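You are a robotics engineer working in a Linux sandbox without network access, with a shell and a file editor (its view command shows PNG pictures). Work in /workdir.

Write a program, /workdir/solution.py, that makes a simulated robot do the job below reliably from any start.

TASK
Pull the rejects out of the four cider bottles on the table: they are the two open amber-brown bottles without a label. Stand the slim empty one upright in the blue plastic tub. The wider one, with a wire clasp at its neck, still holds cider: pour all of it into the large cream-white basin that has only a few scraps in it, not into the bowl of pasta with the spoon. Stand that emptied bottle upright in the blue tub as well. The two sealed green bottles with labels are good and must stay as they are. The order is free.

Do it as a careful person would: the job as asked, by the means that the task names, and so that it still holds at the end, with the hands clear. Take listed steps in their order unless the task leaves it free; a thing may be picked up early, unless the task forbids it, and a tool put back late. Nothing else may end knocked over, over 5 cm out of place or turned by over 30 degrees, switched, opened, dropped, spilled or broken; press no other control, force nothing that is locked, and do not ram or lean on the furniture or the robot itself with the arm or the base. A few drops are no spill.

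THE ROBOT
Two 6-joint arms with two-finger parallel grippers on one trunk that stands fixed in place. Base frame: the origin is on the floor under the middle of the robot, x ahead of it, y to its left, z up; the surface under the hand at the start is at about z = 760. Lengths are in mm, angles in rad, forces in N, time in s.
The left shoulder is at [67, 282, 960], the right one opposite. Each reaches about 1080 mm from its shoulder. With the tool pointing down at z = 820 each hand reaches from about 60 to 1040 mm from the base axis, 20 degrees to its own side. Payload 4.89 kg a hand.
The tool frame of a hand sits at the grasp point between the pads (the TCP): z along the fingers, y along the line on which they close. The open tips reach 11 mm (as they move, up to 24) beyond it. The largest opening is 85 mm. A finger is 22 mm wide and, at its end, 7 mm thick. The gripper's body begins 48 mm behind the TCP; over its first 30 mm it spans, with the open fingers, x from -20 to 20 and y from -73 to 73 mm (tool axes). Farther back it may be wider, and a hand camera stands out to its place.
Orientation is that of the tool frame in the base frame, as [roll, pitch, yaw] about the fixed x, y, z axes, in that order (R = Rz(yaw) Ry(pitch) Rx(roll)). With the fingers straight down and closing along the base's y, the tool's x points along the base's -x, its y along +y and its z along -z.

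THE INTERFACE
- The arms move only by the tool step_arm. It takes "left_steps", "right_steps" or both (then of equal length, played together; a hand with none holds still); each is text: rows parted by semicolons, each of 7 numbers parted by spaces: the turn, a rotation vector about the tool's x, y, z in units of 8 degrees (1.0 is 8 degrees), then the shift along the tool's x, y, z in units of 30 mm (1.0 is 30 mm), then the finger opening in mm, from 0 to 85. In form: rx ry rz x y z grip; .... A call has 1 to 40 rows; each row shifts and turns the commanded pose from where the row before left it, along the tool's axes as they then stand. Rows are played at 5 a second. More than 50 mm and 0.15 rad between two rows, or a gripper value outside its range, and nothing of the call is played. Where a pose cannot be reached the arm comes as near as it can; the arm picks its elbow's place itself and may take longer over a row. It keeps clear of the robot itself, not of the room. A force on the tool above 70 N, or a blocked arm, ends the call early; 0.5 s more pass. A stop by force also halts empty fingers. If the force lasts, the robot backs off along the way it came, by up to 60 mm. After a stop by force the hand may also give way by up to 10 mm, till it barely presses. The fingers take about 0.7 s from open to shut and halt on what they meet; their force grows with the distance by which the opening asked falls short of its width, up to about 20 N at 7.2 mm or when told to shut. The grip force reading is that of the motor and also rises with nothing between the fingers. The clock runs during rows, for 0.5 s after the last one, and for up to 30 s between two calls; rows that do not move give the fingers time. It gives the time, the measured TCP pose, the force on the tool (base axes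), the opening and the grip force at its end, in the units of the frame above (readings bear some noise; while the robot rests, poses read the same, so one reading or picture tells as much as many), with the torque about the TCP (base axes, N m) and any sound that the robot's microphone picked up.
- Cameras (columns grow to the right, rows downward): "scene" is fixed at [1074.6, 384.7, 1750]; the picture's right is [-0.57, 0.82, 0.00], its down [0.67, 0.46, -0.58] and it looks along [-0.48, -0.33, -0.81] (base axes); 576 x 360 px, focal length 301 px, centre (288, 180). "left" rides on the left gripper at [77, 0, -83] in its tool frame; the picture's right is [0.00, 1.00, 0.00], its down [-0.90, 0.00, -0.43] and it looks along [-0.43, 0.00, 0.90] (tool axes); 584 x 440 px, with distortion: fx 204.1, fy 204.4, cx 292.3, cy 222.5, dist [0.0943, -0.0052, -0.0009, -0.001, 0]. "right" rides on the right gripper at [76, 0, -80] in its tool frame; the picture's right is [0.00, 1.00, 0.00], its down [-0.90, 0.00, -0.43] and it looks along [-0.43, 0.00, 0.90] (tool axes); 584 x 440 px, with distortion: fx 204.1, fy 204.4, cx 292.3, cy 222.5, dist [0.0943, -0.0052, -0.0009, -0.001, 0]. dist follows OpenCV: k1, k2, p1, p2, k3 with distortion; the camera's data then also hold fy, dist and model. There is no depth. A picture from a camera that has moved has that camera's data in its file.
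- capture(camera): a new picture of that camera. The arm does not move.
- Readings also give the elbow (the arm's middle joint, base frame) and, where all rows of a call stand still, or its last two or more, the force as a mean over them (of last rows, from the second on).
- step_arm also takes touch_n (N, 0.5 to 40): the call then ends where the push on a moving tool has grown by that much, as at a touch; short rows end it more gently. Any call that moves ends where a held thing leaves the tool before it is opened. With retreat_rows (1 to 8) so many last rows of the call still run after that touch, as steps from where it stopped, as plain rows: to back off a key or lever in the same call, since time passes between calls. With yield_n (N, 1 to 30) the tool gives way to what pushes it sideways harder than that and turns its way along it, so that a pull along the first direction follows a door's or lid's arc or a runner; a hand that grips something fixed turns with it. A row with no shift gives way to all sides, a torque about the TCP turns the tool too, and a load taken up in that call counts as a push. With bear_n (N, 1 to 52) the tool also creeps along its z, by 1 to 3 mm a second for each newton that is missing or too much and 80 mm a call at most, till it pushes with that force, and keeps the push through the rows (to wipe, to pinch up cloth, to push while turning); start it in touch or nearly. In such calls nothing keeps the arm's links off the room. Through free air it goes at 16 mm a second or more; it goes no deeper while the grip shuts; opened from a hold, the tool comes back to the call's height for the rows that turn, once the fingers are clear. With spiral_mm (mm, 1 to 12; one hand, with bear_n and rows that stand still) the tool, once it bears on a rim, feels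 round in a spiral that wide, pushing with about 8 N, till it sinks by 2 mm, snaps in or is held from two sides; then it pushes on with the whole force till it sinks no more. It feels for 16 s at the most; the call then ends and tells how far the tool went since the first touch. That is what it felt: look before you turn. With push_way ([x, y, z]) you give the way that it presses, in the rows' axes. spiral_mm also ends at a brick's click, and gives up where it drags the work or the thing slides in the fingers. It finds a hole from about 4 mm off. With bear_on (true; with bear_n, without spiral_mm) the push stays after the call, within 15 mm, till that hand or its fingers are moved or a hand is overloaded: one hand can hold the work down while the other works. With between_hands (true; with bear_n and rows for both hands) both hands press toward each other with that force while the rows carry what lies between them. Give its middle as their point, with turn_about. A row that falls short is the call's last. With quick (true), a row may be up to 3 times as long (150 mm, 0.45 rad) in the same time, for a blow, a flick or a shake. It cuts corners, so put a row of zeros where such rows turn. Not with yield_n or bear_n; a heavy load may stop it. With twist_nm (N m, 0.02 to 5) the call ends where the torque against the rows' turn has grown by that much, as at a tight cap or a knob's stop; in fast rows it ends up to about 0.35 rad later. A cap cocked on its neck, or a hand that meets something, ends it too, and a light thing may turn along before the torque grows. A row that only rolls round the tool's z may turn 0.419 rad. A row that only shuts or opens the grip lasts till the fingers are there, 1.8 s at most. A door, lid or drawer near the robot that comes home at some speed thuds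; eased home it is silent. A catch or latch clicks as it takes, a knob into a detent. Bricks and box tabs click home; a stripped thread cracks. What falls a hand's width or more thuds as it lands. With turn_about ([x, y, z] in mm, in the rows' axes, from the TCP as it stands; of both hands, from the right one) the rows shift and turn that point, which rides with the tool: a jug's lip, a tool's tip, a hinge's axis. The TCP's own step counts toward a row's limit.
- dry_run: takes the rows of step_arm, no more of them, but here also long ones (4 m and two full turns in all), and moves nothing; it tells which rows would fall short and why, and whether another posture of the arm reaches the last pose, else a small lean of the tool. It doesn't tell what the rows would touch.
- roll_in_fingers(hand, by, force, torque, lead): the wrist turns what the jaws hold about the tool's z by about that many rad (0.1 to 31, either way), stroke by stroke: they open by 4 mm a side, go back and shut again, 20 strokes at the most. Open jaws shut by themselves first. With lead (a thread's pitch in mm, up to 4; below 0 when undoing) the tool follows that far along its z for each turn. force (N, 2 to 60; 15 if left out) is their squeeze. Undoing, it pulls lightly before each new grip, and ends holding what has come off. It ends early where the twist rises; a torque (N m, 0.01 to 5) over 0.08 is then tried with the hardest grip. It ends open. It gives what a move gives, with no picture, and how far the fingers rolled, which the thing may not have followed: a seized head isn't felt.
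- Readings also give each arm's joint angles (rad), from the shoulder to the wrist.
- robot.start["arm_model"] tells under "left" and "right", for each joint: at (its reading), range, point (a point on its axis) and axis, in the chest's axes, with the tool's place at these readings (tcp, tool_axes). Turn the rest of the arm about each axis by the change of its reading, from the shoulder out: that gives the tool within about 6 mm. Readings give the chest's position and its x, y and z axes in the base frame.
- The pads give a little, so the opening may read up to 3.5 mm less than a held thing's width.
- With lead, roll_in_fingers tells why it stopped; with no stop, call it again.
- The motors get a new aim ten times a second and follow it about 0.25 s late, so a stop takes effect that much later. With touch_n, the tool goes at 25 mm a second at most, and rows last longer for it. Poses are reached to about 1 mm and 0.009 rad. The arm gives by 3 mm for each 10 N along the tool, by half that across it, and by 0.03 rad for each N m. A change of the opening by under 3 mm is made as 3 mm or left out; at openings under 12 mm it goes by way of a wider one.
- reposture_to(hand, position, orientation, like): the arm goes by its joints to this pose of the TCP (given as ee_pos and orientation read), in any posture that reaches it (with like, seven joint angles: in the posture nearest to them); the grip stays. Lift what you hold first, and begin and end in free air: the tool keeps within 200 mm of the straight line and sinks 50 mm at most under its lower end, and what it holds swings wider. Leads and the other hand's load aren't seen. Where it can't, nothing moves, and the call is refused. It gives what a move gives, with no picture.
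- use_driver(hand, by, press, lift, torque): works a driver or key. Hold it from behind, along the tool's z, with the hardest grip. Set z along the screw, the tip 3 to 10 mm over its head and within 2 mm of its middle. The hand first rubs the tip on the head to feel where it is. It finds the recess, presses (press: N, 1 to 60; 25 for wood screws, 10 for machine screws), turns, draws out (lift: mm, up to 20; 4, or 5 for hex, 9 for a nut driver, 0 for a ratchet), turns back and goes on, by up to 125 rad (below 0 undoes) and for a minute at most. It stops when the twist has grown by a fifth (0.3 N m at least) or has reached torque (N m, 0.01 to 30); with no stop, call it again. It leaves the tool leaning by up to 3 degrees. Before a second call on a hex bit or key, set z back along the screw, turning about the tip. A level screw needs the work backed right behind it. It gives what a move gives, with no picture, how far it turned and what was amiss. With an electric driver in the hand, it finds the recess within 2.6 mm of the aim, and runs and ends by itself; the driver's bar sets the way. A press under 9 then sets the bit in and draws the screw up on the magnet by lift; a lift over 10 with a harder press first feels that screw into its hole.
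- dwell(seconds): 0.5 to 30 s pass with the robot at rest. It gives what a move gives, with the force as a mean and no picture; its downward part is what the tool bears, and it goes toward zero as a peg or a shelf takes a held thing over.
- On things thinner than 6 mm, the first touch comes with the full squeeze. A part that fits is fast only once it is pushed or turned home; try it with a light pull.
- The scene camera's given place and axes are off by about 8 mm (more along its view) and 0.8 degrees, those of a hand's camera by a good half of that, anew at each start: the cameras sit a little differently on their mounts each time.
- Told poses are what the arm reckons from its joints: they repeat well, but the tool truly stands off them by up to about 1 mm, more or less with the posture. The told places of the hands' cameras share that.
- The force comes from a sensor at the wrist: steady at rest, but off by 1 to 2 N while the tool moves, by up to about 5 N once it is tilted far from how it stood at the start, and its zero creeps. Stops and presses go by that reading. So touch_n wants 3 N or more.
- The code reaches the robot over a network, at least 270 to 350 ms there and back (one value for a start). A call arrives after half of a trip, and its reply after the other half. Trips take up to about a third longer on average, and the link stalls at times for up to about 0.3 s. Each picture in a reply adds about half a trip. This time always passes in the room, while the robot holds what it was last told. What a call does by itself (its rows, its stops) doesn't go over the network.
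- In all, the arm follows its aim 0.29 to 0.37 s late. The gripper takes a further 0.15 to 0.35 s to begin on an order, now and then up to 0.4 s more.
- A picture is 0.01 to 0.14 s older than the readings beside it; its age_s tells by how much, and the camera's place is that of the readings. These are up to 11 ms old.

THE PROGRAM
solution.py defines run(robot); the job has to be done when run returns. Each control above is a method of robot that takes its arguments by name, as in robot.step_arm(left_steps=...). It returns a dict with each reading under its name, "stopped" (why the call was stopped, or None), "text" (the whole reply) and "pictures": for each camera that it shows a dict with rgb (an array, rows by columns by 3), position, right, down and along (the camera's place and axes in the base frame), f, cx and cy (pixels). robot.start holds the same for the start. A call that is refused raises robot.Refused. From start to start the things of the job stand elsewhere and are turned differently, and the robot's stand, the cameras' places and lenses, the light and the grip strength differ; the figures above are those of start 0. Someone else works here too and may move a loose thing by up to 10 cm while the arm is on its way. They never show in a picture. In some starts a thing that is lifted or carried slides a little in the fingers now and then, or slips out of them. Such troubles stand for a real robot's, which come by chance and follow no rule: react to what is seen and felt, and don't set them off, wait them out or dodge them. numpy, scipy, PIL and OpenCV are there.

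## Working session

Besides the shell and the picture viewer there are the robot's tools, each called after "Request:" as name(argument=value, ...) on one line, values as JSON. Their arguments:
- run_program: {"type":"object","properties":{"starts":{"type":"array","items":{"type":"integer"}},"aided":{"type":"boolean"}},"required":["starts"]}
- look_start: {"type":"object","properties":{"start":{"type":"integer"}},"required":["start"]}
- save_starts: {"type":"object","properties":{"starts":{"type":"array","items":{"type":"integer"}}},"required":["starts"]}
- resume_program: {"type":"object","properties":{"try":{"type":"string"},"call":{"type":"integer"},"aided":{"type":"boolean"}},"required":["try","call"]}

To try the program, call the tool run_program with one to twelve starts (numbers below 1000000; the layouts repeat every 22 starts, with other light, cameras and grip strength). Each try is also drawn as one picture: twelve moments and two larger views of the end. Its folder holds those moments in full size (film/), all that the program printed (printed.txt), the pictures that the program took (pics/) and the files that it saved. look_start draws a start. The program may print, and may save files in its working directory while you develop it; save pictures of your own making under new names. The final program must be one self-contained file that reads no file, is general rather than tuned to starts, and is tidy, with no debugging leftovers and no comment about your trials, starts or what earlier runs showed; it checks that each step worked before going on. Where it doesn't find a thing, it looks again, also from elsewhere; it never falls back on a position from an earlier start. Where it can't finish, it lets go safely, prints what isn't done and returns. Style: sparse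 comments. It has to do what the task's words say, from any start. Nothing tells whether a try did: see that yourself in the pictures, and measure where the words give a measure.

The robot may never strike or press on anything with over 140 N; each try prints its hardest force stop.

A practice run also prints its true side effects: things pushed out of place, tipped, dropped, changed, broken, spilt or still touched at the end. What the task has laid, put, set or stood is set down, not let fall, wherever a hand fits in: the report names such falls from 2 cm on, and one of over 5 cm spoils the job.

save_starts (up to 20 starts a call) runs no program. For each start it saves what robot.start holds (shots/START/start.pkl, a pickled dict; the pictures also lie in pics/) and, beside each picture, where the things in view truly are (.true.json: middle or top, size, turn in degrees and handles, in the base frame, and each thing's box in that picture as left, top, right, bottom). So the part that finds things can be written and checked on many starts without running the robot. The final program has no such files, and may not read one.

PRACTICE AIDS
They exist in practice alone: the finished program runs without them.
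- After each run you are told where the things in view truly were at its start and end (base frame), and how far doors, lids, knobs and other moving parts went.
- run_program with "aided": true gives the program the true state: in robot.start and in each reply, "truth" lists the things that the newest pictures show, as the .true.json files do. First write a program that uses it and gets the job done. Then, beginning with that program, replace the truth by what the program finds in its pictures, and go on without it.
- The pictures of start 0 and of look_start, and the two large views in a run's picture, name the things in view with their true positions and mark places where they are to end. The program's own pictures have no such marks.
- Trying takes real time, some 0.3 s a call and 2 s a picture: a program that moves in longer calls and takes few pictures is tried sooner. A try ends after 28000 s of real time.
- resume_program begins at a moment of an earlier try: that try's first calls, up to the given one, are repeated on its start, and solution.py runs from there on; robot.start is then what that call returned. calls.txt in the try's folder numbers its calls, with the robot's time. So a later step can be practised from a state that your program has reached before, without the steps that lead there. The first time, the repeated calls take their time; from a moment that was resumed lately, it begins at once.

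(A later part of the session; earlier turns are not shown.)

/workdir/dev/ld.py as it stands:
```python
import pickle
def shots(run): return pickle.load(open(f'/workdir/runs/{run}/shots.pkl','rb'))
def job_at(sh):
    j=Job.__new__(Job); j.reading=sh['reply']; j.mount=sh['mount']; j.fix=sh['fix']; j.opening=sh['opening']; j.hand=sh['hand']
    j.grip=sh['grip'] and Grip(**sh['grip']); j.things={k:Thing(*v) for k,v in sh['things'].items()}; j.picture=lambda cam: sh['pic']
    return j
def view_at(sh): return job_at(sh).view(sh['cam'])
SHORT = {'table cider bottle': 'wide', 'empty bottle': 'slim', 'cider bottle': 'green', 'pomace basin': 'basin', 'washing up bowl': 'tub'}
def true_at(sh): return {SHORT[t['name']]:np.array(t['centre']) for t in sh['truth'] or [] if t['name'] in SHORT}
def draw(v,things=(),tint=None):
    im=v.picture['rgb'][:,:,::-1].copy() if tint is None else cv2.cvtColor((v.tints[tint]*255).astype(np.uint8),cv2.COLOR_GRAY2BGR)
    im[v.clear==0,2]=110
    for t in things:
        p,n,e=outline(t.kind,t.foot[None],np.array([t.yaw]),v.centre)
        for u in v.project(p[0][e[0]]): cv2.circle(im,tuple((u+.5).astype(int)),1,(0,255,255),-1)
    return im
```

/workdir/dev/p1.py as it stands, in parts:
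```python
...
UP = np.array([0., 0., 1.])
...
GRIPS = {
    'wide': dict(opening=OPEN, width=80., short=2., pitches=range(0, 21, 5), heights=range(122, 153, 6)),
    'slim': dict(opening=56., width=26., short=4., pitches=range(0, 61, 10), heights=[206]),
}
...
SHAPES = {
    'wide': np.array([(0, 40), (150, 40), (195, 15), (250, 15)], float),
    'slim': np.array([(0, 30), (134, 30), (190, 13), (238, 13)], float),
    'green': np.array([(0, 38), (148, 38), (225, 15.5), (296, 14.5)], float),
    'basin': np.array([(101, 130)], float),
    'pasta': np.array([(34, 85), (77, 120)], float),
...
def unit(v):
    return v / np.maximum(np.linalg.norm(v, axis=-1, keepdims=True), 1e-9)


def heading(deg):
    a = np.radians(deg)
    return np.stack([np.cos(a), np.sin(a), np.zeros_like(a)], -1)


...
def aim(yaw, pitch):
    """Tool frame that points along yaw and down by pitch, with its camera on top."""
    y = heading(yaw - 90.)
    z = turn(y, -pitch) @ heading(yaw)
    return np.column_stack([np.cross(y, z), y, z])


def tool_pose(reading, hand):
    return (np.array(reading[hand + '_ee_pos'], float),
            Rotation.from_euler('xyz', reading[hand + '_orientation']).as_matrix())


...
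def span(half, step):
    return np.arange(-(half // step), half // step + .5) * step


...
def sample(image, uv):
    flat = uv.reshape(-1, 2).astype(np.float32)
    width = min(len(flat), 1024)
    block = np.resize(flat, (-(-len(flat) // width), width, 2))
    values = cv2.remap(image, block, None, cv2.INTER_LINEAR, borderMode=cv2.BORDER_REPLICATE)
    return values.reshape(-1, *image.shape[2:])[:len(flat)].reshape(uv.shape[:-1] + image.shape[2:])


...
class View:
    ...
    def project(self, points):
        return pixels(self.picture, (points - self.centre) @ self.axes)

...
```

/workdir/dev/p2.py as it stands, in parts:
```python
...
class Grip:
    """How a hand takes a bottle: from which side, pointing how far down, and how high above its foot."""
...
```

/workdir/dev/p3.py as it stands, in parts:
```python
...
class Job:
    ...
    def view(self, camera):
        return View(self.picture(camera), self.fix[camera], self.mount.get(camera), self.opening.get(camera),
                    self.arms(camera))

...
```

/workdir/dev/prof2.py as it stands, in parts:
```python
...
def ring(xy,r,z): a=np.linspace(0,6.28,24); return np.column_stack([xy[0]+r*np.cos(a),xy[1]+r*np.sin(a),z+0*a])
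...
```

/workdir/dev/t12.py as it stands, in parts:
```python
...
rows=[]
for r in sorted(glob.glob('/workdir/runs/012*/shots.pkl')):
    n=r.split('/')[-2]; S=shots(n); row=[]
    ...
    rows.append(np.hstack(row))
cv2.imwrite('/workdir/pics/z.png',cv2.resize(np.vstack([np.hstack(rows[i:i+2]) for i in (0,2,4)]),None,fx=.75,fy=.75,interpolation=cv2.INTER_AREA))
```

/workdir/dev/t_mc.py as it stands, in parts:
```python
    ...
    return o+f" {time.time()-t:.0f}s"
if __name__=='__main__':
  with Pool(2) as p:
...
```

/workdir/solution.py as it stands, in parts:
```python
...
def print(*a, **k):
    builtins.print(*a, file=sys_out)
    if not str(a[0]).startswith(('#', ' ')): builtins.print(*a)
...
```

Request:
run_program(starts=[0,1,3,6,7,9,10,13,15,17,18,21], aided=true)

```text
start 0: the program ran to its end; ended at 207 s after 87 calls; force stops 0; side effects: none; picture: runs/019_start0/film.png
truly, at the start (base frame, mm): empty bottle middle [913.0, 71.0, 879.0], turned 111.0 degrees; washing up bowl middle [619.0, 110.0, 807.0], turned 61.0 degrees; table cider bottle middle [944.0, 338.0, 885.0], turned -90.0 degrees; pomace basin middle [588.0, -270.0, 811.0], turned 177.0 degrees; cider bottle middle [847.0, 201.0, 908.0], turned 77.0 degrees; cider bottle middle [846.0, -48.0, 908.0], turned 114.0 degrees
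truly, at the end (base frame, mm): empty bottle middle [912.0, 67.0, 879.0], turned 111.0 degrees; washing up bowl middle [619.0, 110.0, 807.0], turned 61.0 degrees; table cider bottle middle [946.0, 337.0, 885.0], turned -90.0 degrees; pomace basin middle [588.0, -270.0, 811.0], turned 177.0 degrees; cider bottle middle [847.0, 201.0, 908.0], turned 77.0 degrees; cider bottle middle [846.0, -48.0, 908.0], turned 114.0 degrees; table cider bottle wire bail middle [946.0, 338.0, 1013.0], turned to 0.0 degrees (shut 0.0, open 105.0); serving spoon middle [860.0, 426.0, 825.0], turned 6.0 degrees; table cider bottle stopper middle [830.0, 330.0, 771.0], turned -90.0 degrees; pasta bowl middle [872.0, 502.0, 798.0], turned -90.0 degrees; table fork middle [591.0, 388.0, 768.0], turned -85.0 degrees; check place mat middle [636.0, 184.0, 761.0], its own corners [[489.0, 413.0, 762.0], [491.0, -29.0, 762.0], [777.0, -39.0, 763.0], [775.0, 403.0, 762.0]], 100% lying open; side plate middle [614.0, 508.0, 770.0], turned 123.0 degrees
truly, parts that move: table cider bottle wire bail turns from 0 (shut) to 105 (open) degrees: 0 at the start, 0 to 0 on the way, 0 at the end
Not done: pour the cider into the basin; stand the wide bottle in the tub; stand the slim bottle in the tub
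real 617

start 1: the program ran to its end; ended at 213 s after 87 calls; force stops 0; side effects: none; picture: runs/019_start1/film.png
truly, at the start (base frame, mm): empty bottle middle [896.0, -8.0, 879.0], turned 114.0 degrees; washing up bowl middle [609.0, 49.0, 808.0], turned -16.0 degrees; table cider bottle middle [944.0, 288.0, 885.0], turned -90.0 degrees; pomace basin middle [614.0, -297.0, 811.0], turned 0.0 degrees; cider bottle middle [857.0, 144.0, 908.0], turned 74.0 degrees; cider bottle middle [923.0, -115.0, 908.0], turned -85.0 degrees; table fork middle [591.0, 338.0, 768.0], turned -85.0 degrees; check place mat middle [637.0, 134.0, 762.0], its own corners [[489.0, 362.0, 762.0], [494.0, -80.0, 762.0], [780.0, -85.0, 762.0], [775.0, 352.0, 762.0]], 100% lying open
truly, at the end (base frame, mm): empty bottle middle [895.0, -11.0, 879.0], turned 115.0 degrees; washing up bowl middle [609.0, 49.0, 808.0], turned -16.0 degrees; table cider bottle middle [947.0, 287.0, 885.0], turned -90.0 degrees; pomace basin middle [614.0, -297.0, 811.0], turned 0.0 degrees; cider bottle middle [857.0, 144.0, 908.0], turned 74.0 degrees; cider bottle middle [923.0, -115.0, 908.0], turned -85.0 degrees; table cider bottle wire bail middle [947.0, 287.0, 1013.0], turned to 0.0 degrees (shut 0.0, open 105.0); serving spoon middle [860.0, 376.0, 825.0], turned 6.0 degrees; table cider bottle stopper middle [830.0, 280.0, 771.0], turned -90.0 degrees; pasta bowl middle [872.0, 451.0, 798.0], turned -90.0 degrees; table fork middle [591.0, 338.0, 768.0], turned -85.0 degrees; check place mat middle [637.0, 134.0, 762.0], its own corners [[489.0, 362.0, 762.0], [494.0, -80.0, 762.0], [780.0, -85.0, 762.0], [775.0, 352.0, 762.0]], 100% lying open; side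 plate middle [614.0, 458.0, 770.0], turned 123.0 degrees
truly, parts that move: table cider bottle wire bail turns from 0 (shut) to 105 (open) degrees: 0 at the start, 0 to 0 on the way, 0 at the end
Not done: pour the cider into the basin; stand the wide bottle in the tub; stand the slim bottle in the tub
real 654

start 3: the program ran to its end; ended at 205 s after 87 calls; force stops 0; side effects: none; picture: runs/019_start3/film.png
truly, at the start (base frame, mm): empty bottle middle [866.0, -36.0, 879.0], turned -171.0 degrees; washing up bowl middle [594.0, 58.0, 807.0], turned 83.0 degrees; table cider bottle middle [944.0, 288.0, 885.0], turned -90.0 degrees; pomace basin middle [603.0, -283.0, 811.0], turned 171.0 degrees; cider bottle middle [884.0, 141.0, 908.0], turned 59.0 degrees; cider bottle middle [920.0, -150.0, 908.0], turned -90.0 degrees; check place mat middle [636.0, 133.0, 761.0], its own corners [[489.0, 363.0, 762.0], [491.0, -79.0, 762.0], [777.0, -89.0, 763.0], [775.0, 353.0, 762.0]], 100% lying open
truly, at the end (base frame, mm): empty bottle middle [865.0, -35.0, 879.0], turned -172.0 degrees; washing up bowl middle [594.0, 58.0, 807.0], turned 83.0 degrees; table cider bottle middle [948.0, 286.0, 885.0], turned -93.0 degrees; pomace basin middle [603.0, -283.0, 811.0], turned 171.0 degrees; cider bottle middle [884.0, 141.0, 908.0], turned 59.0 degrees; cider bottle middle [920.0, -150.0, 908.0], turned -90.0 degrees; table cider bottle wire bail middle [948.0, 286.0, 1013.0], turned to 0.0 degrees (shut 0.0, open 105.0); serving spoon middle [860.0, 376.0, 825.0], turned 6.0 degrees; table cider bottle stopper middle [830.0, 280.0, 771.0], turned -90.0 degrees; pasta bowl middle [872.0, 452.0, 798.0], turned -90.0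 degrees; table fork middle [591.0, 338.0, 768.0], turned -85.0 degrees; check place mat middle [636.0, 133.0, 761.0], its own corners [[489.0, 363.0, 762.0], [491.0, -79.0, 762.0], [777.0, -89.0, 763.0], [775.0, 353.0, 762.0]], 100% lying open; side plate middle [614.0, 458.0, 770.0], turned 123.0 degrees; red wine glass middle [766.0, 666.0, 846.0], turned 144.0 degrees
truly, parts that move: table cider bottle wire bail turns from 0 (shut) to 105 (open) degrees: 0 at the start, 0 to 0 on the way, 0 at the end
Not done: pour the cider into the basin; stand the wide bottle in the tub; stand the slim bottle in the tub
real 611

start 6: the program ran to its end; ended at 197 s after 87 calls; force stops 0; side effects: none; picture: runs/019_start6/film.png
truly, at the start (base frame, mm): empty bottle middle [853.0, -177.0, 879.0], turned -98.0 degrees; washing up bowl middle [616.0, 81.0, 807.0], turned -10.0 degrees; table cider bottle middle [944.0, 238.0, 885.0], turned -90.0 degrees; pomace basin middle [626.0, -338.0, 811.0], turned 12.0 degrees; cider bottle middle [890.0, 60.0, 908.0], turned 133.0 degrees; cider bottle middle [951.0, -155.0, 908.0], turned 168.0 degrees
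truly, at the end (base frame, mm): empty bottle middle [852.0, -178.0, 879.0], turned -105.0 degrees; washing up bowl middle [616.0, 81.0, 807.0], turned -10.0 degrees; table cider bottle middle [945.0, 238.0, 885.0], turned -95.0 degrees; pomace basin middle [626.0, -338.0, 811.0], turned 12.0 degrees; cider bottle middle [890.0, 60.0, 908.0], turned 133.0 degrees; cider bottle middle [951.0, -155.0, 908.0], turned 168.0 degrees; table cider bottle wire bail middle [945.0, 238.0, 1013.0], turned to 0.0 degrees (shut 0.0, open 105.0); serving spoon middle [860.0, 326.0, 825.0], turned 6.0 degrees; table cider bottle stopper middle [830.0, 230.0, 771.0], turned -90.0 degrees; pasta bowl middle [872.0, 401.0, 798.0], turned -90.0 degrees; table fork middle [591.0, 288.0, 768.0], turned -85.0 degrees; check place mat middle [636.0, 83.0, 761.0], its own corners [[489.0, 312.0, 762.0], [491.0, -129.0, 762.0], [777.0, -140.0, 763.0], [775.0, 302.0, 762.0]], 100% lying open; side plate middle [614.0, 408.0, 770.0], turned 123.0 degrees
truly, parts that move: table cider bottle wire bail turns from 0 (shut) to 105 (open) degrees: 0 at the start, 0 to 0 on the way, 0 at the end
DEV the slim bottle is not in the fingers
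Not done: pour the cider into the basin; stand the wide bottle in the tub; stand the slim bottle in the tub
real 590

start 7: the program ran to its end; ended at 195 s after 87 calls; force stops 0; side effects: table cider bottle was let fall 2 cm into its place; picture: runs/019_start7/film.png
truly, at the start (base frame, mm): empty bottle middle [875.0, 91.0, 879.0], turned -96.0 degrees; washing up bowl middle [629.0, 118.0, 807.0], turned 85.0 degrees; table cider bottle middle [944.0, 338.0, 885.0], turned -90.0 degrees; pomace basin middle [610.0, -210.0, 811.0], turned -90.0 degrees; cider bottle middle [838.0, 225.0, 908.0], turned 75.0 degrees; cider bottle middle [949.0, -63.0, 908.0], turned 164.0 degrees
truly, at the end (base frame, mm): empty bottle middle [878.0, 91.0, 879.0], turned -92.0 degrees; washing up bowl middle [629.0, 118.0, 807.0], turned 85.0 degrees; table cider bottle middle [942.0, 336.0, 885.0], turned -95.0 degrees; pomace basin middle [610.0, -210.0, 811.0], turned -90.0 degrees; cider bottle middle [838.0, 225.0, 908.0], turned 75.0 degrees; cider bottle middle [949.0, -63.0, 908.0], turned 164.0 degrees
truly, parts that move: table cider bottle wire bail turns from 0 (shut) to 105 (open) degrees: 0 at the start, 0 to 0 on the way, 0 at the end
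DEV the wide bottle is not in the fingers
Not done: pour the cider into the basin; stand the wide bottle in the tub; stand the slim bottle in the tub
real 609

start 9: the program ran to its end; ended at 215 s after 87 calls; force stops 0; side effects: none; picture: runs/019_start9/film.png
truly, at the start (base frame, mm): empty bottle middle [860.0, -20.0, 879.0], turned -90.0 degrees; washing up bowl middle [631.0, 79.0, 807.0], turned 83.0 degrees; table cider bottle middle [944.0, 288.0, 885.0], turned -90.0 degrees; pomace basin middle [590.0, -259.0, 811.0], turned -98.0 degrees; cider bottle middle [845.0, 76.0, 908.0], turned -160.0 degrees; cider bottle middle [873.0, -103.0, 908.0], turned -87.0 degrees
truly, at the end (base frame, mm): empty bottle middle [865.0, -21.0, 879.0], turned -90.0 degrees; washing up bowl middle [631.0, 79.0, 807.0], turned 83.0 degrees; table cider bottle middle [945.0, 287.0, 885.0], turned -91.0 degrees; pomace basin middle [590.0, -259.0, 811.0], turned -98.0 degrees; cider bottle middle [845.0, 76.0, 908.0], turned -160.0 degrees; cider bottle middle [873.0, -103.0, 908.0], turned -87.0 degrees; table cider bottle wire bail middle [945.0, 287.0, 1013.0], turned to 0.0 degrees (shut 0.0, open 105.0); serving spoon middle [860.0, 376.0, 825.0], turned 6.0 degrees; table cider bottle stopper middle [830.0, 280.0, 771.0], turned -90.0 degrees; check place mat middle [636.0, 133.0, 761.0], its own corners [[489.0, 363.0, 762.0], [491.0, -80.0, 762.0], [777.0, -90.0, 763.0], [775.0, 352.0, 762.0]], 100% lying open; pasta bowl middle [872.0, 451.0, 798.0], turned -90.0 degrees; table fork middle [591.0, 338.0, 768.0], turned -85.0 degrees
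truly, parts that move: table cider bottle wire bail turns from 0 (shut) to 105 (open) degrees: 0 at the start, 0 to 0 on the way, 0 at the end
Not done: pour the cider into the basin; stand the wide bottle in the tub; stand the slim bottle in the tub
real 646

start 10: the program ran to its end; ended at 204 s after 87 calls; force stops 0; side effects: none; picture: runs/019_start10/film.png
truly, at the start (base frame, mm): empty bottle middle [833.0, 33.0, 879.0], turned -11.0 degrees; washing up bowl middle [613.0, 136.0, 808.0], turned -5.0 degrees; table cider bottle middle [1072.0, 450.0, 885.0], turned -92.0 degrees; pomace basin middle [639.0, -323.0, 811.0], turned -14.0 degrees; cider bottle middle [910.0, 120.0, 908.0], turned -90.0 degrees; cider bottle middle [859.0, -109.0, 908.0], turned -174.0 degrees; side plate middle [614.0, 458.0, 770.0], turned 123.0 degrees; table fork middle [591.0, 338.0, 768.0], turned -85.0 degrees; serving spoon middle [860.0, 376.0, 825.0], turned 6.0 degrees; red wine glass middle [766.0, 666.0, 846.0], turned 144.0 degrees
truly, at the end (base frame, mm): empty bottle middle [834.0, 32.0, 879.0], turned -6.0 degrees; washing up bowl middle [613.0, 136.0, 808.0], turned -5.0 degrees; table cider bottle middle [1070.0, 449.0, 885.0], turned -96.0 degrees; pomace basin middle [639.0, -323.0, 811.0], turned -14.0 degrees; cider bottle middle [910.0, 120.0, 908.0], turned -90.0 degrees; cider bottle middle [859.0, -109.0, 908.0], turned -174.0 degrees; table cider bottle wire bail middle [1070.0, 449.0, 1013.0], turned to 0.0 degrees (shut 0.0, open 105.0); serving spoon middle [860.0, 376.0, 825.0], turned 6.0 degrees; pasta bowl middle [872.0, 451.0, 798.0], turned -90.0 degrees; tied daffodil posy middle [946.0, 765.0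, 898.0], turned -90.0 degrees; red wine glass middle [766.0, 666.0, 846.0], turned 144.0 degrees; table cider bottle stopper middle [830.0, 280.0, 771.0], turned -90.0 degrees; flower vase middle [956.0, 769.0, 815.0], turned -90.0 degrees
truly, parts that move: table cider bottle wire bail turns from 0 (shut) to 105 (open) degrees: 0 at the start, 0 to 0 on the way, 0 at the end
Not done: pour the cider into the basin; stand the wide bottle in the tub; stand the slim bottle in the tub
real 612

start 13: the program ran to its end; ended at 211 s after 87 calls; force stops 0; side effects: none; picture: runs/019_start13/film.png
truly, at the start (base frame, mm): empty bottle middle [879.0, -1.0, 879.0], turned -174.0 degrees; washing up bowl middle [648.0, 79.0, 807.0], turned -78.0 degrees; table cider bottle middle [1106.0, 463.0, 885.0], turned -162.0 degrees; pomace basin middle [659.0, -246.0, 811.0], turned 5.0 degrees; cider bottle middle [928.0, 108.0, 908.0], turned -10.0 degrees; cider bottle middle [900.0, -120.0, 908.0], turned -171.0 degrees; table fork middle [641.0, 338.0, 768.0], turned -85.0 degrees; check place mat middle [686.0, 133.0, 761.0], its own corners [[539.0, 363.0, 762.0], [541.0, -79.0, 762.0], [827.0, -89.0, 763.0], [825.0, 353.0, 762.0]], 100% lying open
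truly, at the end (base frame, mm): empty bottle middle [881.0, 1.0, 879.0], turned -174.0 degrees; washing up bowl middle [648.0, 79.0, 807.0], turned -78.0 degrees; table cider bottle middle [1110.0, 464.0, 885.0], turned -162.0 degrees; pomace basin middle [659.0, -246.0, 811.0], turned 5.0 degrees; cider bottle middle [928.0, 108.0, 908.0], turned -10.0 degrees; cider bottle middle [900.0, -120.0, 908.0], turned -171.0 degrees; table cider bottle wire bail middle [1110.0, 464.0, 1013.0], turned to 0.0 degrees (shut 0.0, open 105.0); serving spoon middle [910.0, 376.0, 825.0], turned 6.0 degrees; pasta bowl middle [922.0, 452.0, 798.0], turned -90.0 degrees; tied daffodil posy middle [996.0, 765.0, 898.0], turned -90.0 degrees; red wine glass middle [816.0, 666.0, 846.0], turned 144.0 degrees; table cider bottle stopper middle [880.0, 280.0, 771.0], turned -90.0 degrees; flower vase middle [1006.0, 769.0, 815.0], turned -90.0 degrees
truly, parts that move: table cider bottle wire bail turns from 0 (shut) to 105 (open) degrees: 0 at the start, 0 to 0.1 on the way, 0 at the end
Not done: pour the cider into the basin; stand the wide bottle in the tub; stand the slim bottle in the tub
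real 618

start 15: the program ran to its end; ended at 200 s after 87 calls; force stops 0; side effects: none; picture: runs/019_start15/film.png
truly, at the start (base frame, mm): empty bottle middle [852.0, 8.0, 879.0], turned 40.0 degrees; washing up bowl middle [651.0, 122.0, 807.0], turned 87.0 degrees; table cider bottle middle [944.0, 338.0, 885.0], turned -90.0 degrees; pomace basin middle [605.0, -187.0, 811.0], turned -2.0 degrees; cider bottle middle [831.0, 160.0, 908.0], turned 89.0 degrees; cider bottle middle [920.0, -100.0, 908.0], turned -90.0 degrees; table fork middle [591.0, 388.0, 768.0], turned -85.0 degrees; check place mat middle [636.0, 184.0, 762.0], its own corners [[489.0, 412.0, 762.0], [494.0, -30.0, 762.0], [779.0, -34.0, 763.0], [775.0, 402.0, 762.0]], 100% lying open
truly, at the end (base frame, mm): empty bottle middle [851.0, 5.0, 879.0], turned 39.0 degrees; washing up bowl middle [651.0, 122.0, 807.0], turned 87.0 degrees; table cider bottle middle [949.0, 332.0, 885.0], turned -129.0 degrees; pomace basin middle [605.0, -187.0, 811.0], turned -2.0 degrees; cider bottle middle [831.0, 160.0, 908.0], turned 89.0 degrees; cider bottle middle [920.0, -100.0, 908.0], turned -90.0 degrees
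truly, parts that move: table cider bottle wire bail turns from 0 (shut) to 105 (open) degrees: 0 at the start, 0 to 0 on the way, 0 at the end
DEV the wide bottle is not in the fingers
Not done: pour the cider into the basin; stand the wide bottle in the tub; stand the slim bottle in the tub
real 607

start 17: the program ran to its end; ended at 209 s after 87 calls; force stops 0; side effects: none; picture: runs/019_start17/film.png
truly, at the start (base frame, mm): empty bottle middle [886.0, -13.0, 879.0], turned 146.0 degrees; washing up bowl middle [652.0, 96.0, 807.0], turned 6.0 degrees; table cider bottle middle [944.0, 288.0, 885.0], turned -90.0 degrees; pomace basin middle [633.0, -332.0, 811.0], turned 23.0 degrees; cider bottle middle [899.0, 110.0, 908.0], turned 46.0 degrees; cider bottle middle [860.0, -119.0, 908.0], turned 1.0 degrees; table fork middle [591.0, 338.0, 768.0], turned -85.0 degrees
truly, at the end (base frame, mm): empty bottle middle [887.0, -14.0, 879.0], turned 146.0 degrees; washing up bowl middle [652.0, 96.0, 807.0], turned 6.0 degrees; table cider bottle middle [944.0, 292.0, 885.0], turned -88.0 degrees; pomace basin middle [633.0, -332.0, 811.0], turned 23.0 degrees; cider bottle middle [899.0, 110.0, 908.0], turned 46.0 degrees; cider bottle middle [860.0, -119.0, 908.0], turned 1.0 degrees; table cider bottle wire bail middle [944.0, 292.0, 1013.0], turned to 0.0 degrees (shut 0.0, open 105.0); serving spoon middle [860.0, 376.0, 825.0], turned 6.0 degrees; table cider bottle stopper middle [830.0, 280.0, 771.0], turned -90.0 degrees; check place mat middle [636.0, 134.0, 762.0], its own corners [[489.0, 362.0, 762.0], [493.0, -80.0, 762.0], [779.0, -85.0, 763.0], [775.0, 352.0, 762.0]], 100% lying open; pasta bowl middle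 [872.0, 451.0, 798.0], turned -90.0 degrees; table fork middle [591.0, 338.0, 768.0], turned -85.0 degrees
truly, parts that move: table cider bottle wire bail turns from 0 (shut) to 105 (open) degrees: 0 at the start, 0 to 0 on the way, 0 at the end
Not done: pour the cider into the basin; stand the wide bottle in the tub; stand the slim bottle in the tub
real 647

start 18: the program ran to its end; ended at 207 s after 87 calls; force stops 0; side effects: none; picture: runs/019_start18/film.png
truly, at the start (base frame, mm): empty bottle middle [892.0, -14.0, 879.0], turned 42.0 degrees; washing up bowl middle [648.0, 52.0, 807.0], turned -80.0 degrees; table cider bottle middle [944.0, 238.0, 885.0], turned -90.0 degrees; pomace basin middle [658.0, -280.0, 811.0], turned -2.0 degrees; cider bottle middle [871.0, 109.0, 908.0], turned -137.0 degrees; cider bottle middle [870.0, -163.0, 908.0], turned -11.0 degrees; table fork middle [591.0, 288.0, 768.0], turned -85.0 degrees; check place mat middle [636.0, 84.0, 762.0], its own corners [[489.0, 312.0, 762.0], [493.0, -130.0, 762.0], [779.0, -135.0, 763.0], [775.0, 301.0, 762.0]], 100% lying open
truly, at the end (base frame, mm): empty bottle middle [896.0, -15.0, 879.0], turned 44.0 degrees; washing up bowl middle [648.0, 52.0, 807.0], turned -80.0 degrees; table cider bottle middle [946.0, 239.0, 885.0], turned -88.0 degrees; pomace basin middle [658.0, -280.0, 811.0], turned -2.0 degrees; cider bottle middle [871.0, 109.0, 908.0], turned -137.0 degrees; cider bottle middle [870.0, -163.0, 908.0], turned -11.0 degrees; table cider bottle wire bail middle [946.0, 239.0, 1013.0], turned to 0.0 degrees (shut 0.0, open 105.0); serving spoon middle [860.0, 326.0, 825.0], turned 6.0 degrees; table cider bottle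 stopper middle [830.0, 230.0, 771.0], turned -90.0 degrees; pasta bowl middle [872.0, 401.0, 798.0], turned -90.0 degrees; table fork middle [591.0, 288.0, 768.0], turned -85.0 degrees; check place mat middle [636.0, 84.0, 762.0], its own corners [[489.0, 312.0, 762.0], [493.0, -130.0, 762.0], [779.0, -135.0, 763.0], [775.0, 301.0, 762.0]], 100% lying open; side plate middle [614.0, 408.0, 770.0], turned 123.0 degrees; red wine glass middle [766.0, 616.0, 846.0], turned 144.0 degrees
truly, parts that move: table cider bottle wire bail turns from 0 (shut) to 105 (open) degrees: 0 at the start, 0 to 0 on the way, 0 at the end
Not done: pour the cider into the basin; stand the wide bottle in the tub; stand the slim bottle in the tub
real 610

start 21: the program ran to its end; ended at 219 s after 87 calls; force stops 0; side effects: none; picture: runs/019_start21/film.png
truly, at the start (base frame, mm): empty bottle middle [950.0, 14.0, 879.0], turned -103.0 degrees; washing up bowl middle [679.0, 57.0, 807.0], turned 7.0 degrees; table cider bottle middle [994.0, 338.0, 885.0], turned -90.0 degrees; pomace basin middle [662.0, -248.0, 811.0], turned 89.0 degrees; cider bottle middle [912.0, 186.0, 908.0], turned 116.0 degrees; cider bottle middle [970.0, -100.0, 908.0], turned -90.0 degrees
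truly, at the end (base frame, mm): empty bottle middle [948.0, 11.0, 879.0], turned -102.0 degrees; washing up bowl middle [679.0, 57.0, 807.0], turned 7.0 degrees; table cider bottle middle [998.0, 338.0, 885.0], turned -89.0 degrees; pomace basin middle [662.0, -248.0, 811.0], turned 89.0 degrees; cider bottle middle [912.0, 186.0, 908.0], turned 116.0 degrees; cider bottle middle [970.0, -100.0, 908.0], turned -90.0 degrees; table cider bottle wire bail middle [998.0, 338.0, 1013.0], turned to 0.0 degrees (shut 0.0, open 105.0); serving spoon middle [910.0, 426.0, 825.0], turned 6.0 degrees; table cider bottle stopper middle [880.0, 330.0, 771.0], turned -90.0 degrees; pasta bowl middle [922.0, 501.0, 798.0], turned -90.0 degrees; check place mat middle [686.0, 183.0, 762.0], its own corners [[539.0, 412.0, 762.0], [543.0, -30.0, 762.0], [828.0, -36.0, 763.0], [825.0, 401.0, 762.0]], 100% lying open; table fork middle [641.0, 387.0, 768.0], turned -85.0 degrees; side plate middle [664.0, 508.0, 770.0], turned 123.0 degrees
truly, parts that move: table cider bottle wire bail turns from 0 (shut) to 105 (open) degrees: 0 at the start, 0 to 0 on the way, 0 at the end
Not done: pour the cider into the basin; stand the wide bottle in the tub; stand the slim bottle in the tub
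real 638
```

```bash
cd /workdir/dev; cp final_016.py ../solution.py; cat > hold_data.py <<'EOF'
exec(open('p1.py').read()+open('p2.py').read()+open('p3.py').read()+open('ld.py').read())
import glob
D=[]
for r in sorted(glob.glob('/workdir/runs/012*/shots.pkl')+glob.glob('/workdir/runs/019*/shots.pkl')+glob.glob('/workdir/runs/02*/shots.pkl')):
    n=r.split('/')[-2]; S=shots(n)
    for s in S:
        if s['grip'] and s['cam']==s['hand'] and s['truth']:
            g=Grip(**s['grip']); p,R=tool_pose(s['reply'],s['hand']); T=true_at(s); ax=aim(0.,g.pitch).T@UP
            if g.kind not in T: continue
            h=SHAPES[g.kind][-1,0]/2-(R.T@(T[g.kind]-p))@ax
            D.append(dict(run=n,s=s,h=h,kind=g.kind,tilt=[t['tilt'] for t in s['truth'] if SHORT.get(t['name'])==g.kind][0]))
pickle.dump(D,open('holds.pkl','wb')); print(len(D))
ims=[]
for d in D:
    if d['kind']=='slim' and d['run'][:3]=='019':
        im=cv2.resize(d['s']['pic']['rgb'][170:340,222:362,::-1],None,fx=1.1,fy=1.1).copy(); cv2.putText(im,f"{d['run'][9:]} p{d['s']['grip']['pitch']:.0f} h{d['h']:.0f}",(2,180),0,.5,(0,255,255),2); ims.append(im)
while len(ims)%12: ims.append(ims[0]*0)
cv2.imwrite('/workdir/pics/z.png',np.vstack([np.hstack(ims[i:i+12]) for i in range(0,len(ims),12)]))
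EOF
python3 hold_data.py; for s in 6 7 15; do grep -B7 "DEV the" ../runs/019_start$s/log.txt | cut -c1-190; echo; done
```

```text
114
#34 t=89.7 step_ set_fingers l p=[849.1, -175.6, 977.9] F=[1.5, 2.4, 2.0] T=[0.13, 0.15, -0.44] w=56.8 0.1  
      TRUE slim [853.0, -176.0, 879.0] yaw -101.0 tilt 0
#35 t=91.2 step_  l p=[848.9, -175.5, 988.1] F=[1.7, 2.4, 2.5] T=[0.16, 0.18, -0.47] w=56.8 0.0  
#36 t=93.2 step_ set_fingers l p=[849.2, -175.3, 988.2] F=[2.2, 2.9, 1.8] T=[0.19, 0.02, -0.45] w=25.2 23.3  
      TRUE slim [853.0, -177.0, 879.0] yaw -101.0 tilt 0
#37 t=94.9 step_  l p=[849.2, -175.2, 1033.9] F=[2.0, 2.7, 2.4] T=[0.17, 0.18, -0.52] w=0.0 19.2 stopped in row 5 (left hand): the held thing left the tool; the commanded p 
      TRUE slim held off [-69.   0.   3.] tilt off 0
DEV the slim bottle is not in the fingers

#73 t=170.8 step_ set_fingers l p=[944.3, 336.1, 903.0] F=[0.4, 3.6, 3.7] T=[-0.1, 0.45, -0.48] w=85.1 0.0  
      TRUE wide [943.0, 338.0, 885.0] yaw -93.0 tilt 0
#74 t=172.2 step_  l p=[944.9, 335.4, 910.3] F=[0.5, 4.2, 3.3] T=[-0.12, 0.39, -0.55] w=85.1 0.0  
#75 t=174.6 step_ set_fingers l p=[944.9, 335.5, 910.6] F=[0.4, 6.2, 3.8] T=[0.0, 0.38, -0.51] w=79.4 37.7  
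      TRUE wide [943.0, 337.0, 885.0] yaw -93.0 tilt 0
#76 t=176.9 step_  l p=[944.2, 335.5, 983.0] F=[0.1, 4.4, 3.9] T=[-0.25, 0.4, -0.59] w=44.1 11.2 stopped in row 8 (left hand): the held thing left the tool; the commanded p 
      TRUE wide held off [-90.   0.  30.] tilt off 0
DEV the wide bottle is not in the fingers

#73 t=175.0 step_ set_fingers l p=[944.1, 336.2, 901.5] F=[0.2, 0.8, 1.5] T=[-0.04, 0.19, -0.07] w=85.3 0.1  
      TRUE wide [945.0, 337.0, 885.0] yaw -97.0 tilt 0
#74 t=176.4 step_  l p=[942.7, 335.4, 910.3] F=[0.2, 1.3, 0.3] T=[-0.06, 0.04, -0.15] w=85.3 0.0  
#75 t=178.9 step_ set_fingers l p=[943.2, 335.6, 910.5] F=[-1.7, 2.6, 0.9] T=[0.07, 0.09, -0.04] w=77.1 23.0  
      TRUE wide [945.0, 336.0, 885.0] yaw -98.0 tilt 0
#76 t=181.5 step_  l p=[943.7, 335.5, 977.6] F=[0.0, -0.4, 0.1] T=[-0.03, 0.27, -0.03] w=31.3 22.7 stopped in row 8 (left hand): the held thing left the tool; the commanded p 
      TRUE wide held off [-81.   0.  36.] tilt off 0
DEV the wide bottle is not in the fingers
```

View /workdir/pics/z.png

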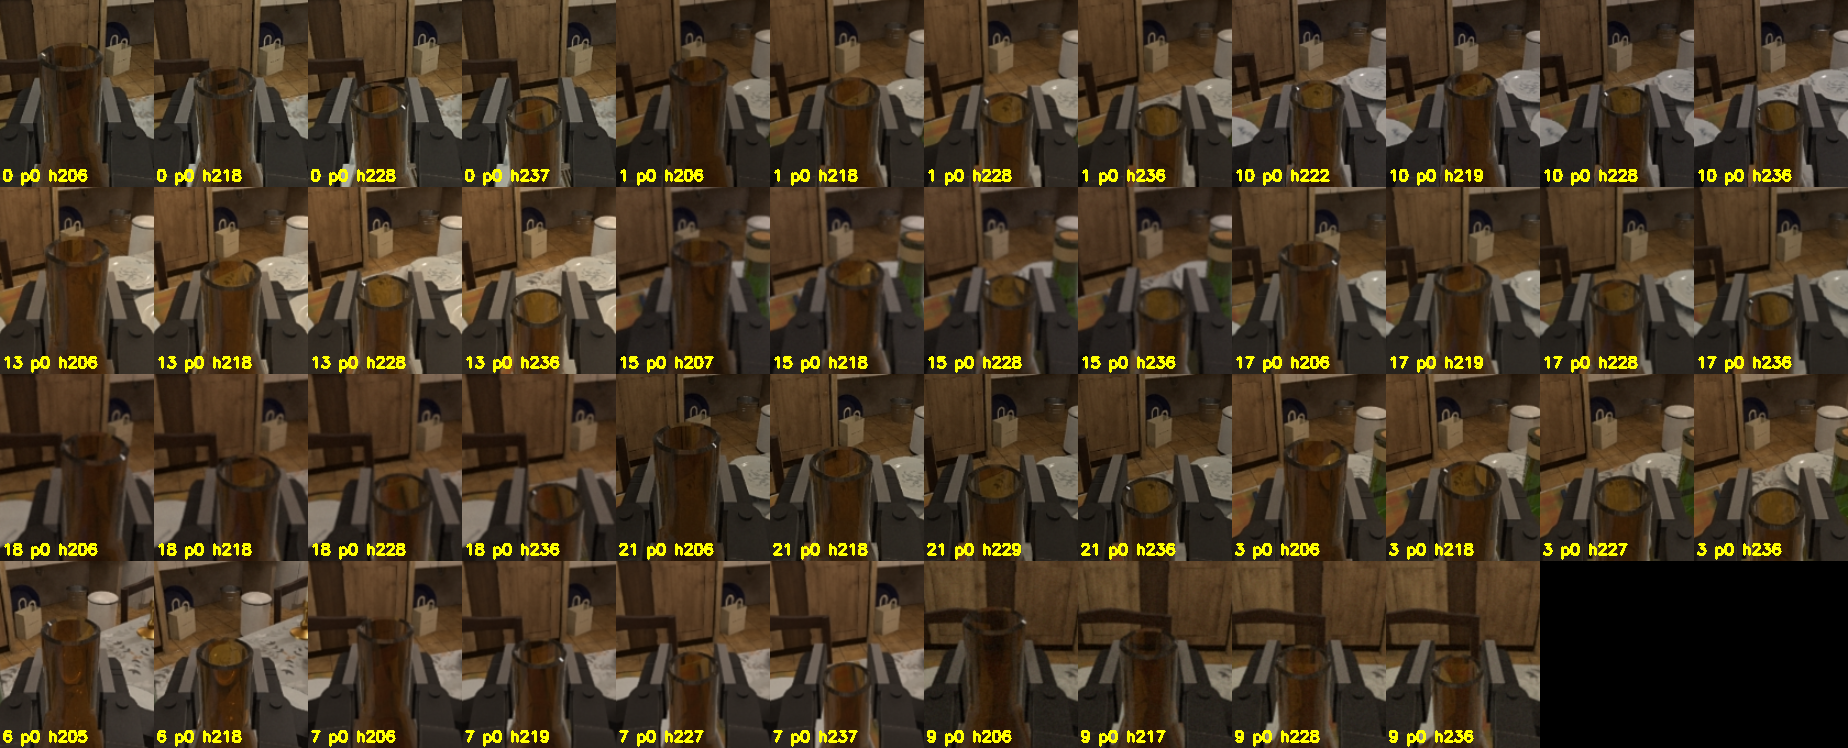

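```bash
cd /workdir/dev; cat > t13.py <<'EOF'
exec(open('p1.py').read()+open('p2.py').read()+open('p3.py').read()+open('ld.py').read())
import sys,time
RINGS = {'wide': dict(height=220., radius=17., half_arc=50., bright=1, sway=14.),
         'slim': dict(height=238., radius=11.7, half_arc=180., bright=-1, sway=5.)}
def slide(grip, pose, view, gap=3., soft=.25):
    ring, (p, R) = RINGS[grip.kind], pose
    frame = R @ aim(0., grip.pitch).T
    shifts = np.array(list(product(span(ring['sway'], 1.25), span(3, 1), np.arange(8., -45, -.7))))
    out = heading(180 + np.linspace(-1, 1, 31) * ring['half_arc'])
    middle = shifts + (GRIPS[grip.kind]['short'], 0, ring['height'] - grip.height)
    points = p + (middle[:, None] + ring['radius'] * out) @ frame.T
    across = gap * unit(np.cross(np.cross(UP, out) @ frame.T, points - view.centre))
    red = view.image[..., 0]
    on, *sides = (ring['bright'] * sample(red, view.project(points + s * across)) for s in (0, 1, -1))
    score = np.tanh((on - np.maximum(*sides)) / soft).mean(1)
    b=np.argmax(score); far=abs(shifts[:,2]-shifts[b,2])>9
    return -shifts[b, 2], score[b], score[far].max(), shifts[b,:2]
if __name__=='__main__':
  for kind in ('wide','slim'):
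    E=[]
    for d in pickle.load(open('holds.pkl','rb')):
        if d['kind']!=kind: continue
        s=d['s']; g=Grip(**s['grip']); v=view_at(s); t=time.time()
        m,sc,sc2,xy=slide(g,tool_pose(s['reply'],s['hand']),v)
        E.append((m-(d['h']-g.height),sc,sc2))
        if abs(E[-1][0])>3.5 or sc-sc2<.15: print(kind,d['run'],f"p{g.pitch:.0f} true {d['h']-g.height:.0f} got {m:.0f} score {sc:.2f} next {sc2:.2f} xy {xy} tilt {d['tilt']} {time.time()-t:.2f}s")
    E=np.array(E); print(kind,len(E),'err mean %.1f sd %.1f; score min %.2f med %.2f; next max %.2f'%(E[:,0].mean(),E[:,0].std(),E[:,1].min(),np.median(E[:,1]),E[:,2].max()))
EOF
python3 t13.py
```

```text
wide 012_start0 p20 true -1 got 4 score 1.00 next 0.09 xy [13.75 -1.  ] tilt 45 0.22s
wide 012_start16 p10 true 19 got 31 score 1.00 next 0.95 xy [7.5 3. ] tilt 6 0.22s
wide 012_start16 p10 true 19 got 31 score 1.00 next 0.82 xy [7.5 2. ] tilt 45 0.21s
wide 012_start16 p10 true 16 got 26 score 1.00 next 0.32 xy [-1.25  3.  ] tilt 8 0.21s
wide 012_start2 p20 true 3 got 10 score 1.00 next 0.48 xy [13.75  0.  ] tilt 0 0.21s
wide 012_start2 p20 true 4 got 11 score 1.00 next 0.73 xy [13.75 -2.  ] tilt 44 0.21s
wide 012_start2 p20 true 7 got 18 score 1.00 next 0.92 xy [10. -1.] tilt 2 0.20s
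wide 012_start3 p20 true 0 got 9 score 1.00 next 0.74 xy [13.75 -3.  ] tilt 0 0.22s
wide 012_start3 p20 true 0 got 9 score 1.00 next 0.86 xy [13.75 -3.  ] tilt 45 0.21s
wide 012_start3 p20 true 0 got 6 score 0.99 next 0.72 xy [11.25 -3.  ] tilt 0 0.20s
wide 012_start4 p20 true 1 got 12 score 1.00 next 0.85 xy [13.75 -2.  ] tilt 0 0.22s
wide 012_start4 p20 true 3 got 14 score 1.00 next 0.96 xy [13.75 -2.  ] tilt 44 0.21s
wide 012_start4 p20 true 3 got 14 score 1.00 next 0.96 xy [13.75 -2.  ] tilt 1 0.27s
wide 012_start5 p20 true 4 got 13 score 0.99 next 0.78 xy [13.75  3.  ] tilt 0 0.42s
wide 012_start5 p20 true 4 got 12 score 0.99 next 0.77 xy [10.  1.] tilt 45 0.28s
wide 012_start5 p20 true 7 got 12 score 0.98 next 0.98 xy [-2.5  2. ] tilt 3 0.20s
wide 019_start0 p20 true 29 got 39 score 0.98 next 0.97 xy [13.75  0.  ] tilt 0 0.20s
wide 019_start1 p20 true -0 got 5 score 1.00 next 0.70 xy [13.75 -3.  ] tilt 0 0.19s
wide 019_start1 p20 true 12 got 12 score 1.00 next 0.98 xy [ 2.5 -1. ] tilt 0 0.19s
wide 019_start1 p20 true 22 got 33 score 0.96 next 0.89 xy [13.75 -1.  ] tilt 0 0.42s
wide 019_start1 p20 true 30 got 41 score 0.88 next 0.67 xy [13.75 -1.  ] tilt 0 0.22s
wide 019_start10 p15 true 26 got 24 score 1.00 next 1.00 xy [-2.5 -1. ] tilt 0 0.23s
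wide 019_start10 p15 true 31 got 30 score 1.00 next 1.00 xy [ 0. -1.] tilt 0 0.21s
wide 019_start15 p20 true 12 got 19 score 1.00 next 1.00 xy [13.75 -3.  ] tilt 0 0.21s
wide 019_start17 p20 true 11 got 16 score 1.00 next 0.59 xy [11.25  0.  ] tilt 0 0.23s
wide 019_start17 p20 true 22 got 28 score 0.99 next 0.66 xy [12.5 -1. ] tilt 0 0.22s
wide 019_start17 p20 true 31 got 38 score 0.97 next 0.75 xy [13.75  0.  ] tilt 1 0.31s
wide 019_start18 p20 true 12 got 16 score 1.00 next 0.51 xy [10.  0.] tilt 0 0.41s
wide 019_start18 p20 true 22 got 32 score 0.96 next 0.93 xy [13.75 -1.  ] tilt 0 0.42s
wide 019_start18 p20 true 30 got 42 score 0.86 next 0.68 xy [13.75 -1.  ] tilt 1 0.39s
wide 019_start21 p20 true 0 got 8 score 0.16 next 0.13 xy [-13.75  -2.  ] tilt 0 0.28s
wide 019_start21 p20 true 22 got 27 score 0.99 next 0.85 xy [13.75 -3.  ] tilt 0 0.31s
wide 019_start21 p20 true 30 got 37 score 0.98 next 0.73 xy [13.75 -3.  ] tilt 0 0.30s
wide 019_start3 p20 true 12 got 21 score 0.99 next 0.97 xy [13.75 -3.  ] tilt 1 0.30s
wide 019_start3 p20 true 23 got 32 score 0.91 next 0.66 xy [13.75 -2.  ] tilt 0 0.20s
wide 019_start3 p20 true 29 got 40 score 0.85 next 0.63 xy [13.75 -2.  ] tilt 0 0.18s
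wide 019_start6 p20 true 1 got 5 score 1.00 next 0.64 xy [13.75 -1.  ] tilt 0 0.19s
wide 019_start6 p20 true 12 got 11 score 1.00 next 0.99 xy [1.25 0.  ] tilt 0 0.26s
wide 019_start6 p20 true 25 got 35 score 0.97 next 0.94 xy [13.75 -1.  ] tilt 0 0.26s
wide 019_start6 p20 true 30 got 42 score 0.94 next 0.87 xy [13.75 -2.  ] tilt 0 0.24s
wide 019_start7 p20 true 13 got 16 score 1.00 next 0.97 xy [10. -1.] tilt 2 0.30s
wide 019_start9 p20 true 0 got 45 score 0.15 next 0.10 xy [-13.75   0.  ] tilt 0 0.19s
wide 019_start9 p20 true 22 got 29 score 0.99 next 0.72 xy [13.75 -1.  ] tilt 0 0.23s
wide 019_start9 p20 true 31 got 40 score 0.99 next 0.78 xy [13.75 -2.  ] tilt 0 0.22s
wide 62 err mean 6.1 sd 6.5; score min 0.15 med 1.00; next max 1.00
slim 012_start0 p0 true 0 got 7 score 0.12 next 0.02 xy [-2.5  3. ] tilt 0 0.07s
slim 012_start16 p0 true 15 got 23 score 0.30 next 0.17 xy [ 2.5 -1. ] tilt 1 0.07s
slim 019_start0 p0 true 0 got 2 score 0.06 next 0.05 xy [ 0. -1.] tilt 0 0.06s
slim 019_start0 p0 true 22 got 18 score 0.23 next 0.21 xy [-5.  0.] tilt 0 0.06s
slim 019_start0 p0 true 31 got 30 score 0.47 next 0.35 xy [-1.25 -1.  ] tilt 1 0.05s
slim 019_start10 p0 true 30 got 25 score 0.52 next 0.17 xy [-3.75 -1.  ] tilt 0 0.05s
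slim 019_start13 p0 true 22 got 18 score 0.56 next 0.08 xy [-3.75 -1.  ] tilt 0 0.05s
slim 019_start13 p0 true 30 got 26 score 0.62 next 0.20 xy [-3.75 -1.  ] tilt 0 0.05s
slim 019_start15 p0 true 30 got 26 score 0.54 next 0.18 xy [-3.75 -2.  ] tilt 0 0.05s
slim 019_start18 p0 true -0 got 5 score 0.09 next -0.03 xy [ 5. -2.] tilt 0 0.06s
slim 019_start18 p0 true 30 got 27 score 0.40 next 0.35 xy [0. 1.] tilt 0 0.05s
slim 019_start21 p0 true 0 got -1 score 0.20 next 0.05 xy [-5. -1.] tilt 0 0.05s
slim 019_start21 p0 true 23 got 19 score 0.63 next 0.31 xy [-5. -2.] tilt 0 0.06s
slim 019_start7 p0 true -0 got 2 score 0.20 next 0.08 xy [ 1.25 -1.  ] tilt 0 0.05s
slim 019_start7 p0 true 13 got 17 score 0.31 next 0.25 xy [ 2.5 -3. ] tilt 1 0.05s
slim 019_start7 p0 true 21 got 14 score 0.44 next 0.28 xy [ 2.5 -2. ] tilt 0 0.05s
slim 019_start7 p0 true 31 got 16 score 0.53 next 0.36 xy [ 3.75 -2.  ] tilt 0 0.06s
slim 019_start9 p0 true -0 got 3 score 0.08 next 0.05 xy [ 5. -1.] tilt 0 0.11s
slim 019_start9 p0 true 11 got 2 score 0.17 next 0.08 xy [-2.5  2. ] tilt 0 0.05s
slim 019_start9 p0 true 22 got 15 score 0.34 next 0.11 xy [-5. -1.] tilt 1 0.05s
slim 019_start9 p0 true 30 got 21 score 0.27 next 0.27 xy [2.5 1. ] tilt 0 0.06s
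slim 52 err mean -1.4 sd 3.9; score min 0.06 med 0.44; next max 0.42
```

```bash
cd /workdir; ls; ls dev; wc -l dev/p1.py dev/p2.py dev/p3.py solution.py; cat dev/build.sh; cmp solution.py dev/final_016.py && echo same
```

```text
__pycache__
dev
pics
runs
shots
show.py
solution.py
start0
build.sh
cal_test.py
coll.py
core0.py
data.pkl
e1.py
e2.py
e3.py
final_016.py
fing.py
found.pkl
fx.pkl
hold_data.py
holds.pkl
ld.py
lg.sh
load.py
log.py
mc.txt
mv.py
p1.py
p1_016.py
p2.py
p2_016.py
p2_old_route.py
p3.py
p3_016.py
p3_before_gate.py
plan.txt
prof.py
prof2.py
sheet.py
t1.py
t10.py
t11.py
t12.py
t13.py
t2.py
t3.py
t4.py
t5.py
t6.py
t7.py
t8.py
t9.py
t_all.py
t_col.py
t_det.py
t_mc.py
t_mount.py
t_mount2.py
t_pasta.py
t_pasta2.py
t_plan.py
t_sheet.py
  417 dev/p1.py
  264 dev/p2.py
  393 dev/p3.py
 1070 solution.py
 2144 total
#!/bin/sh
cd /workdir/dev
if [ "$1" = final ]; then cat p1.py p2.py p3.py > ../solution.py; else cat p1.py p2.py p3.py log.py > ../solution.py; fi
python3 -m py_compile ../solution.py && wc -l ../solution.py
same
```

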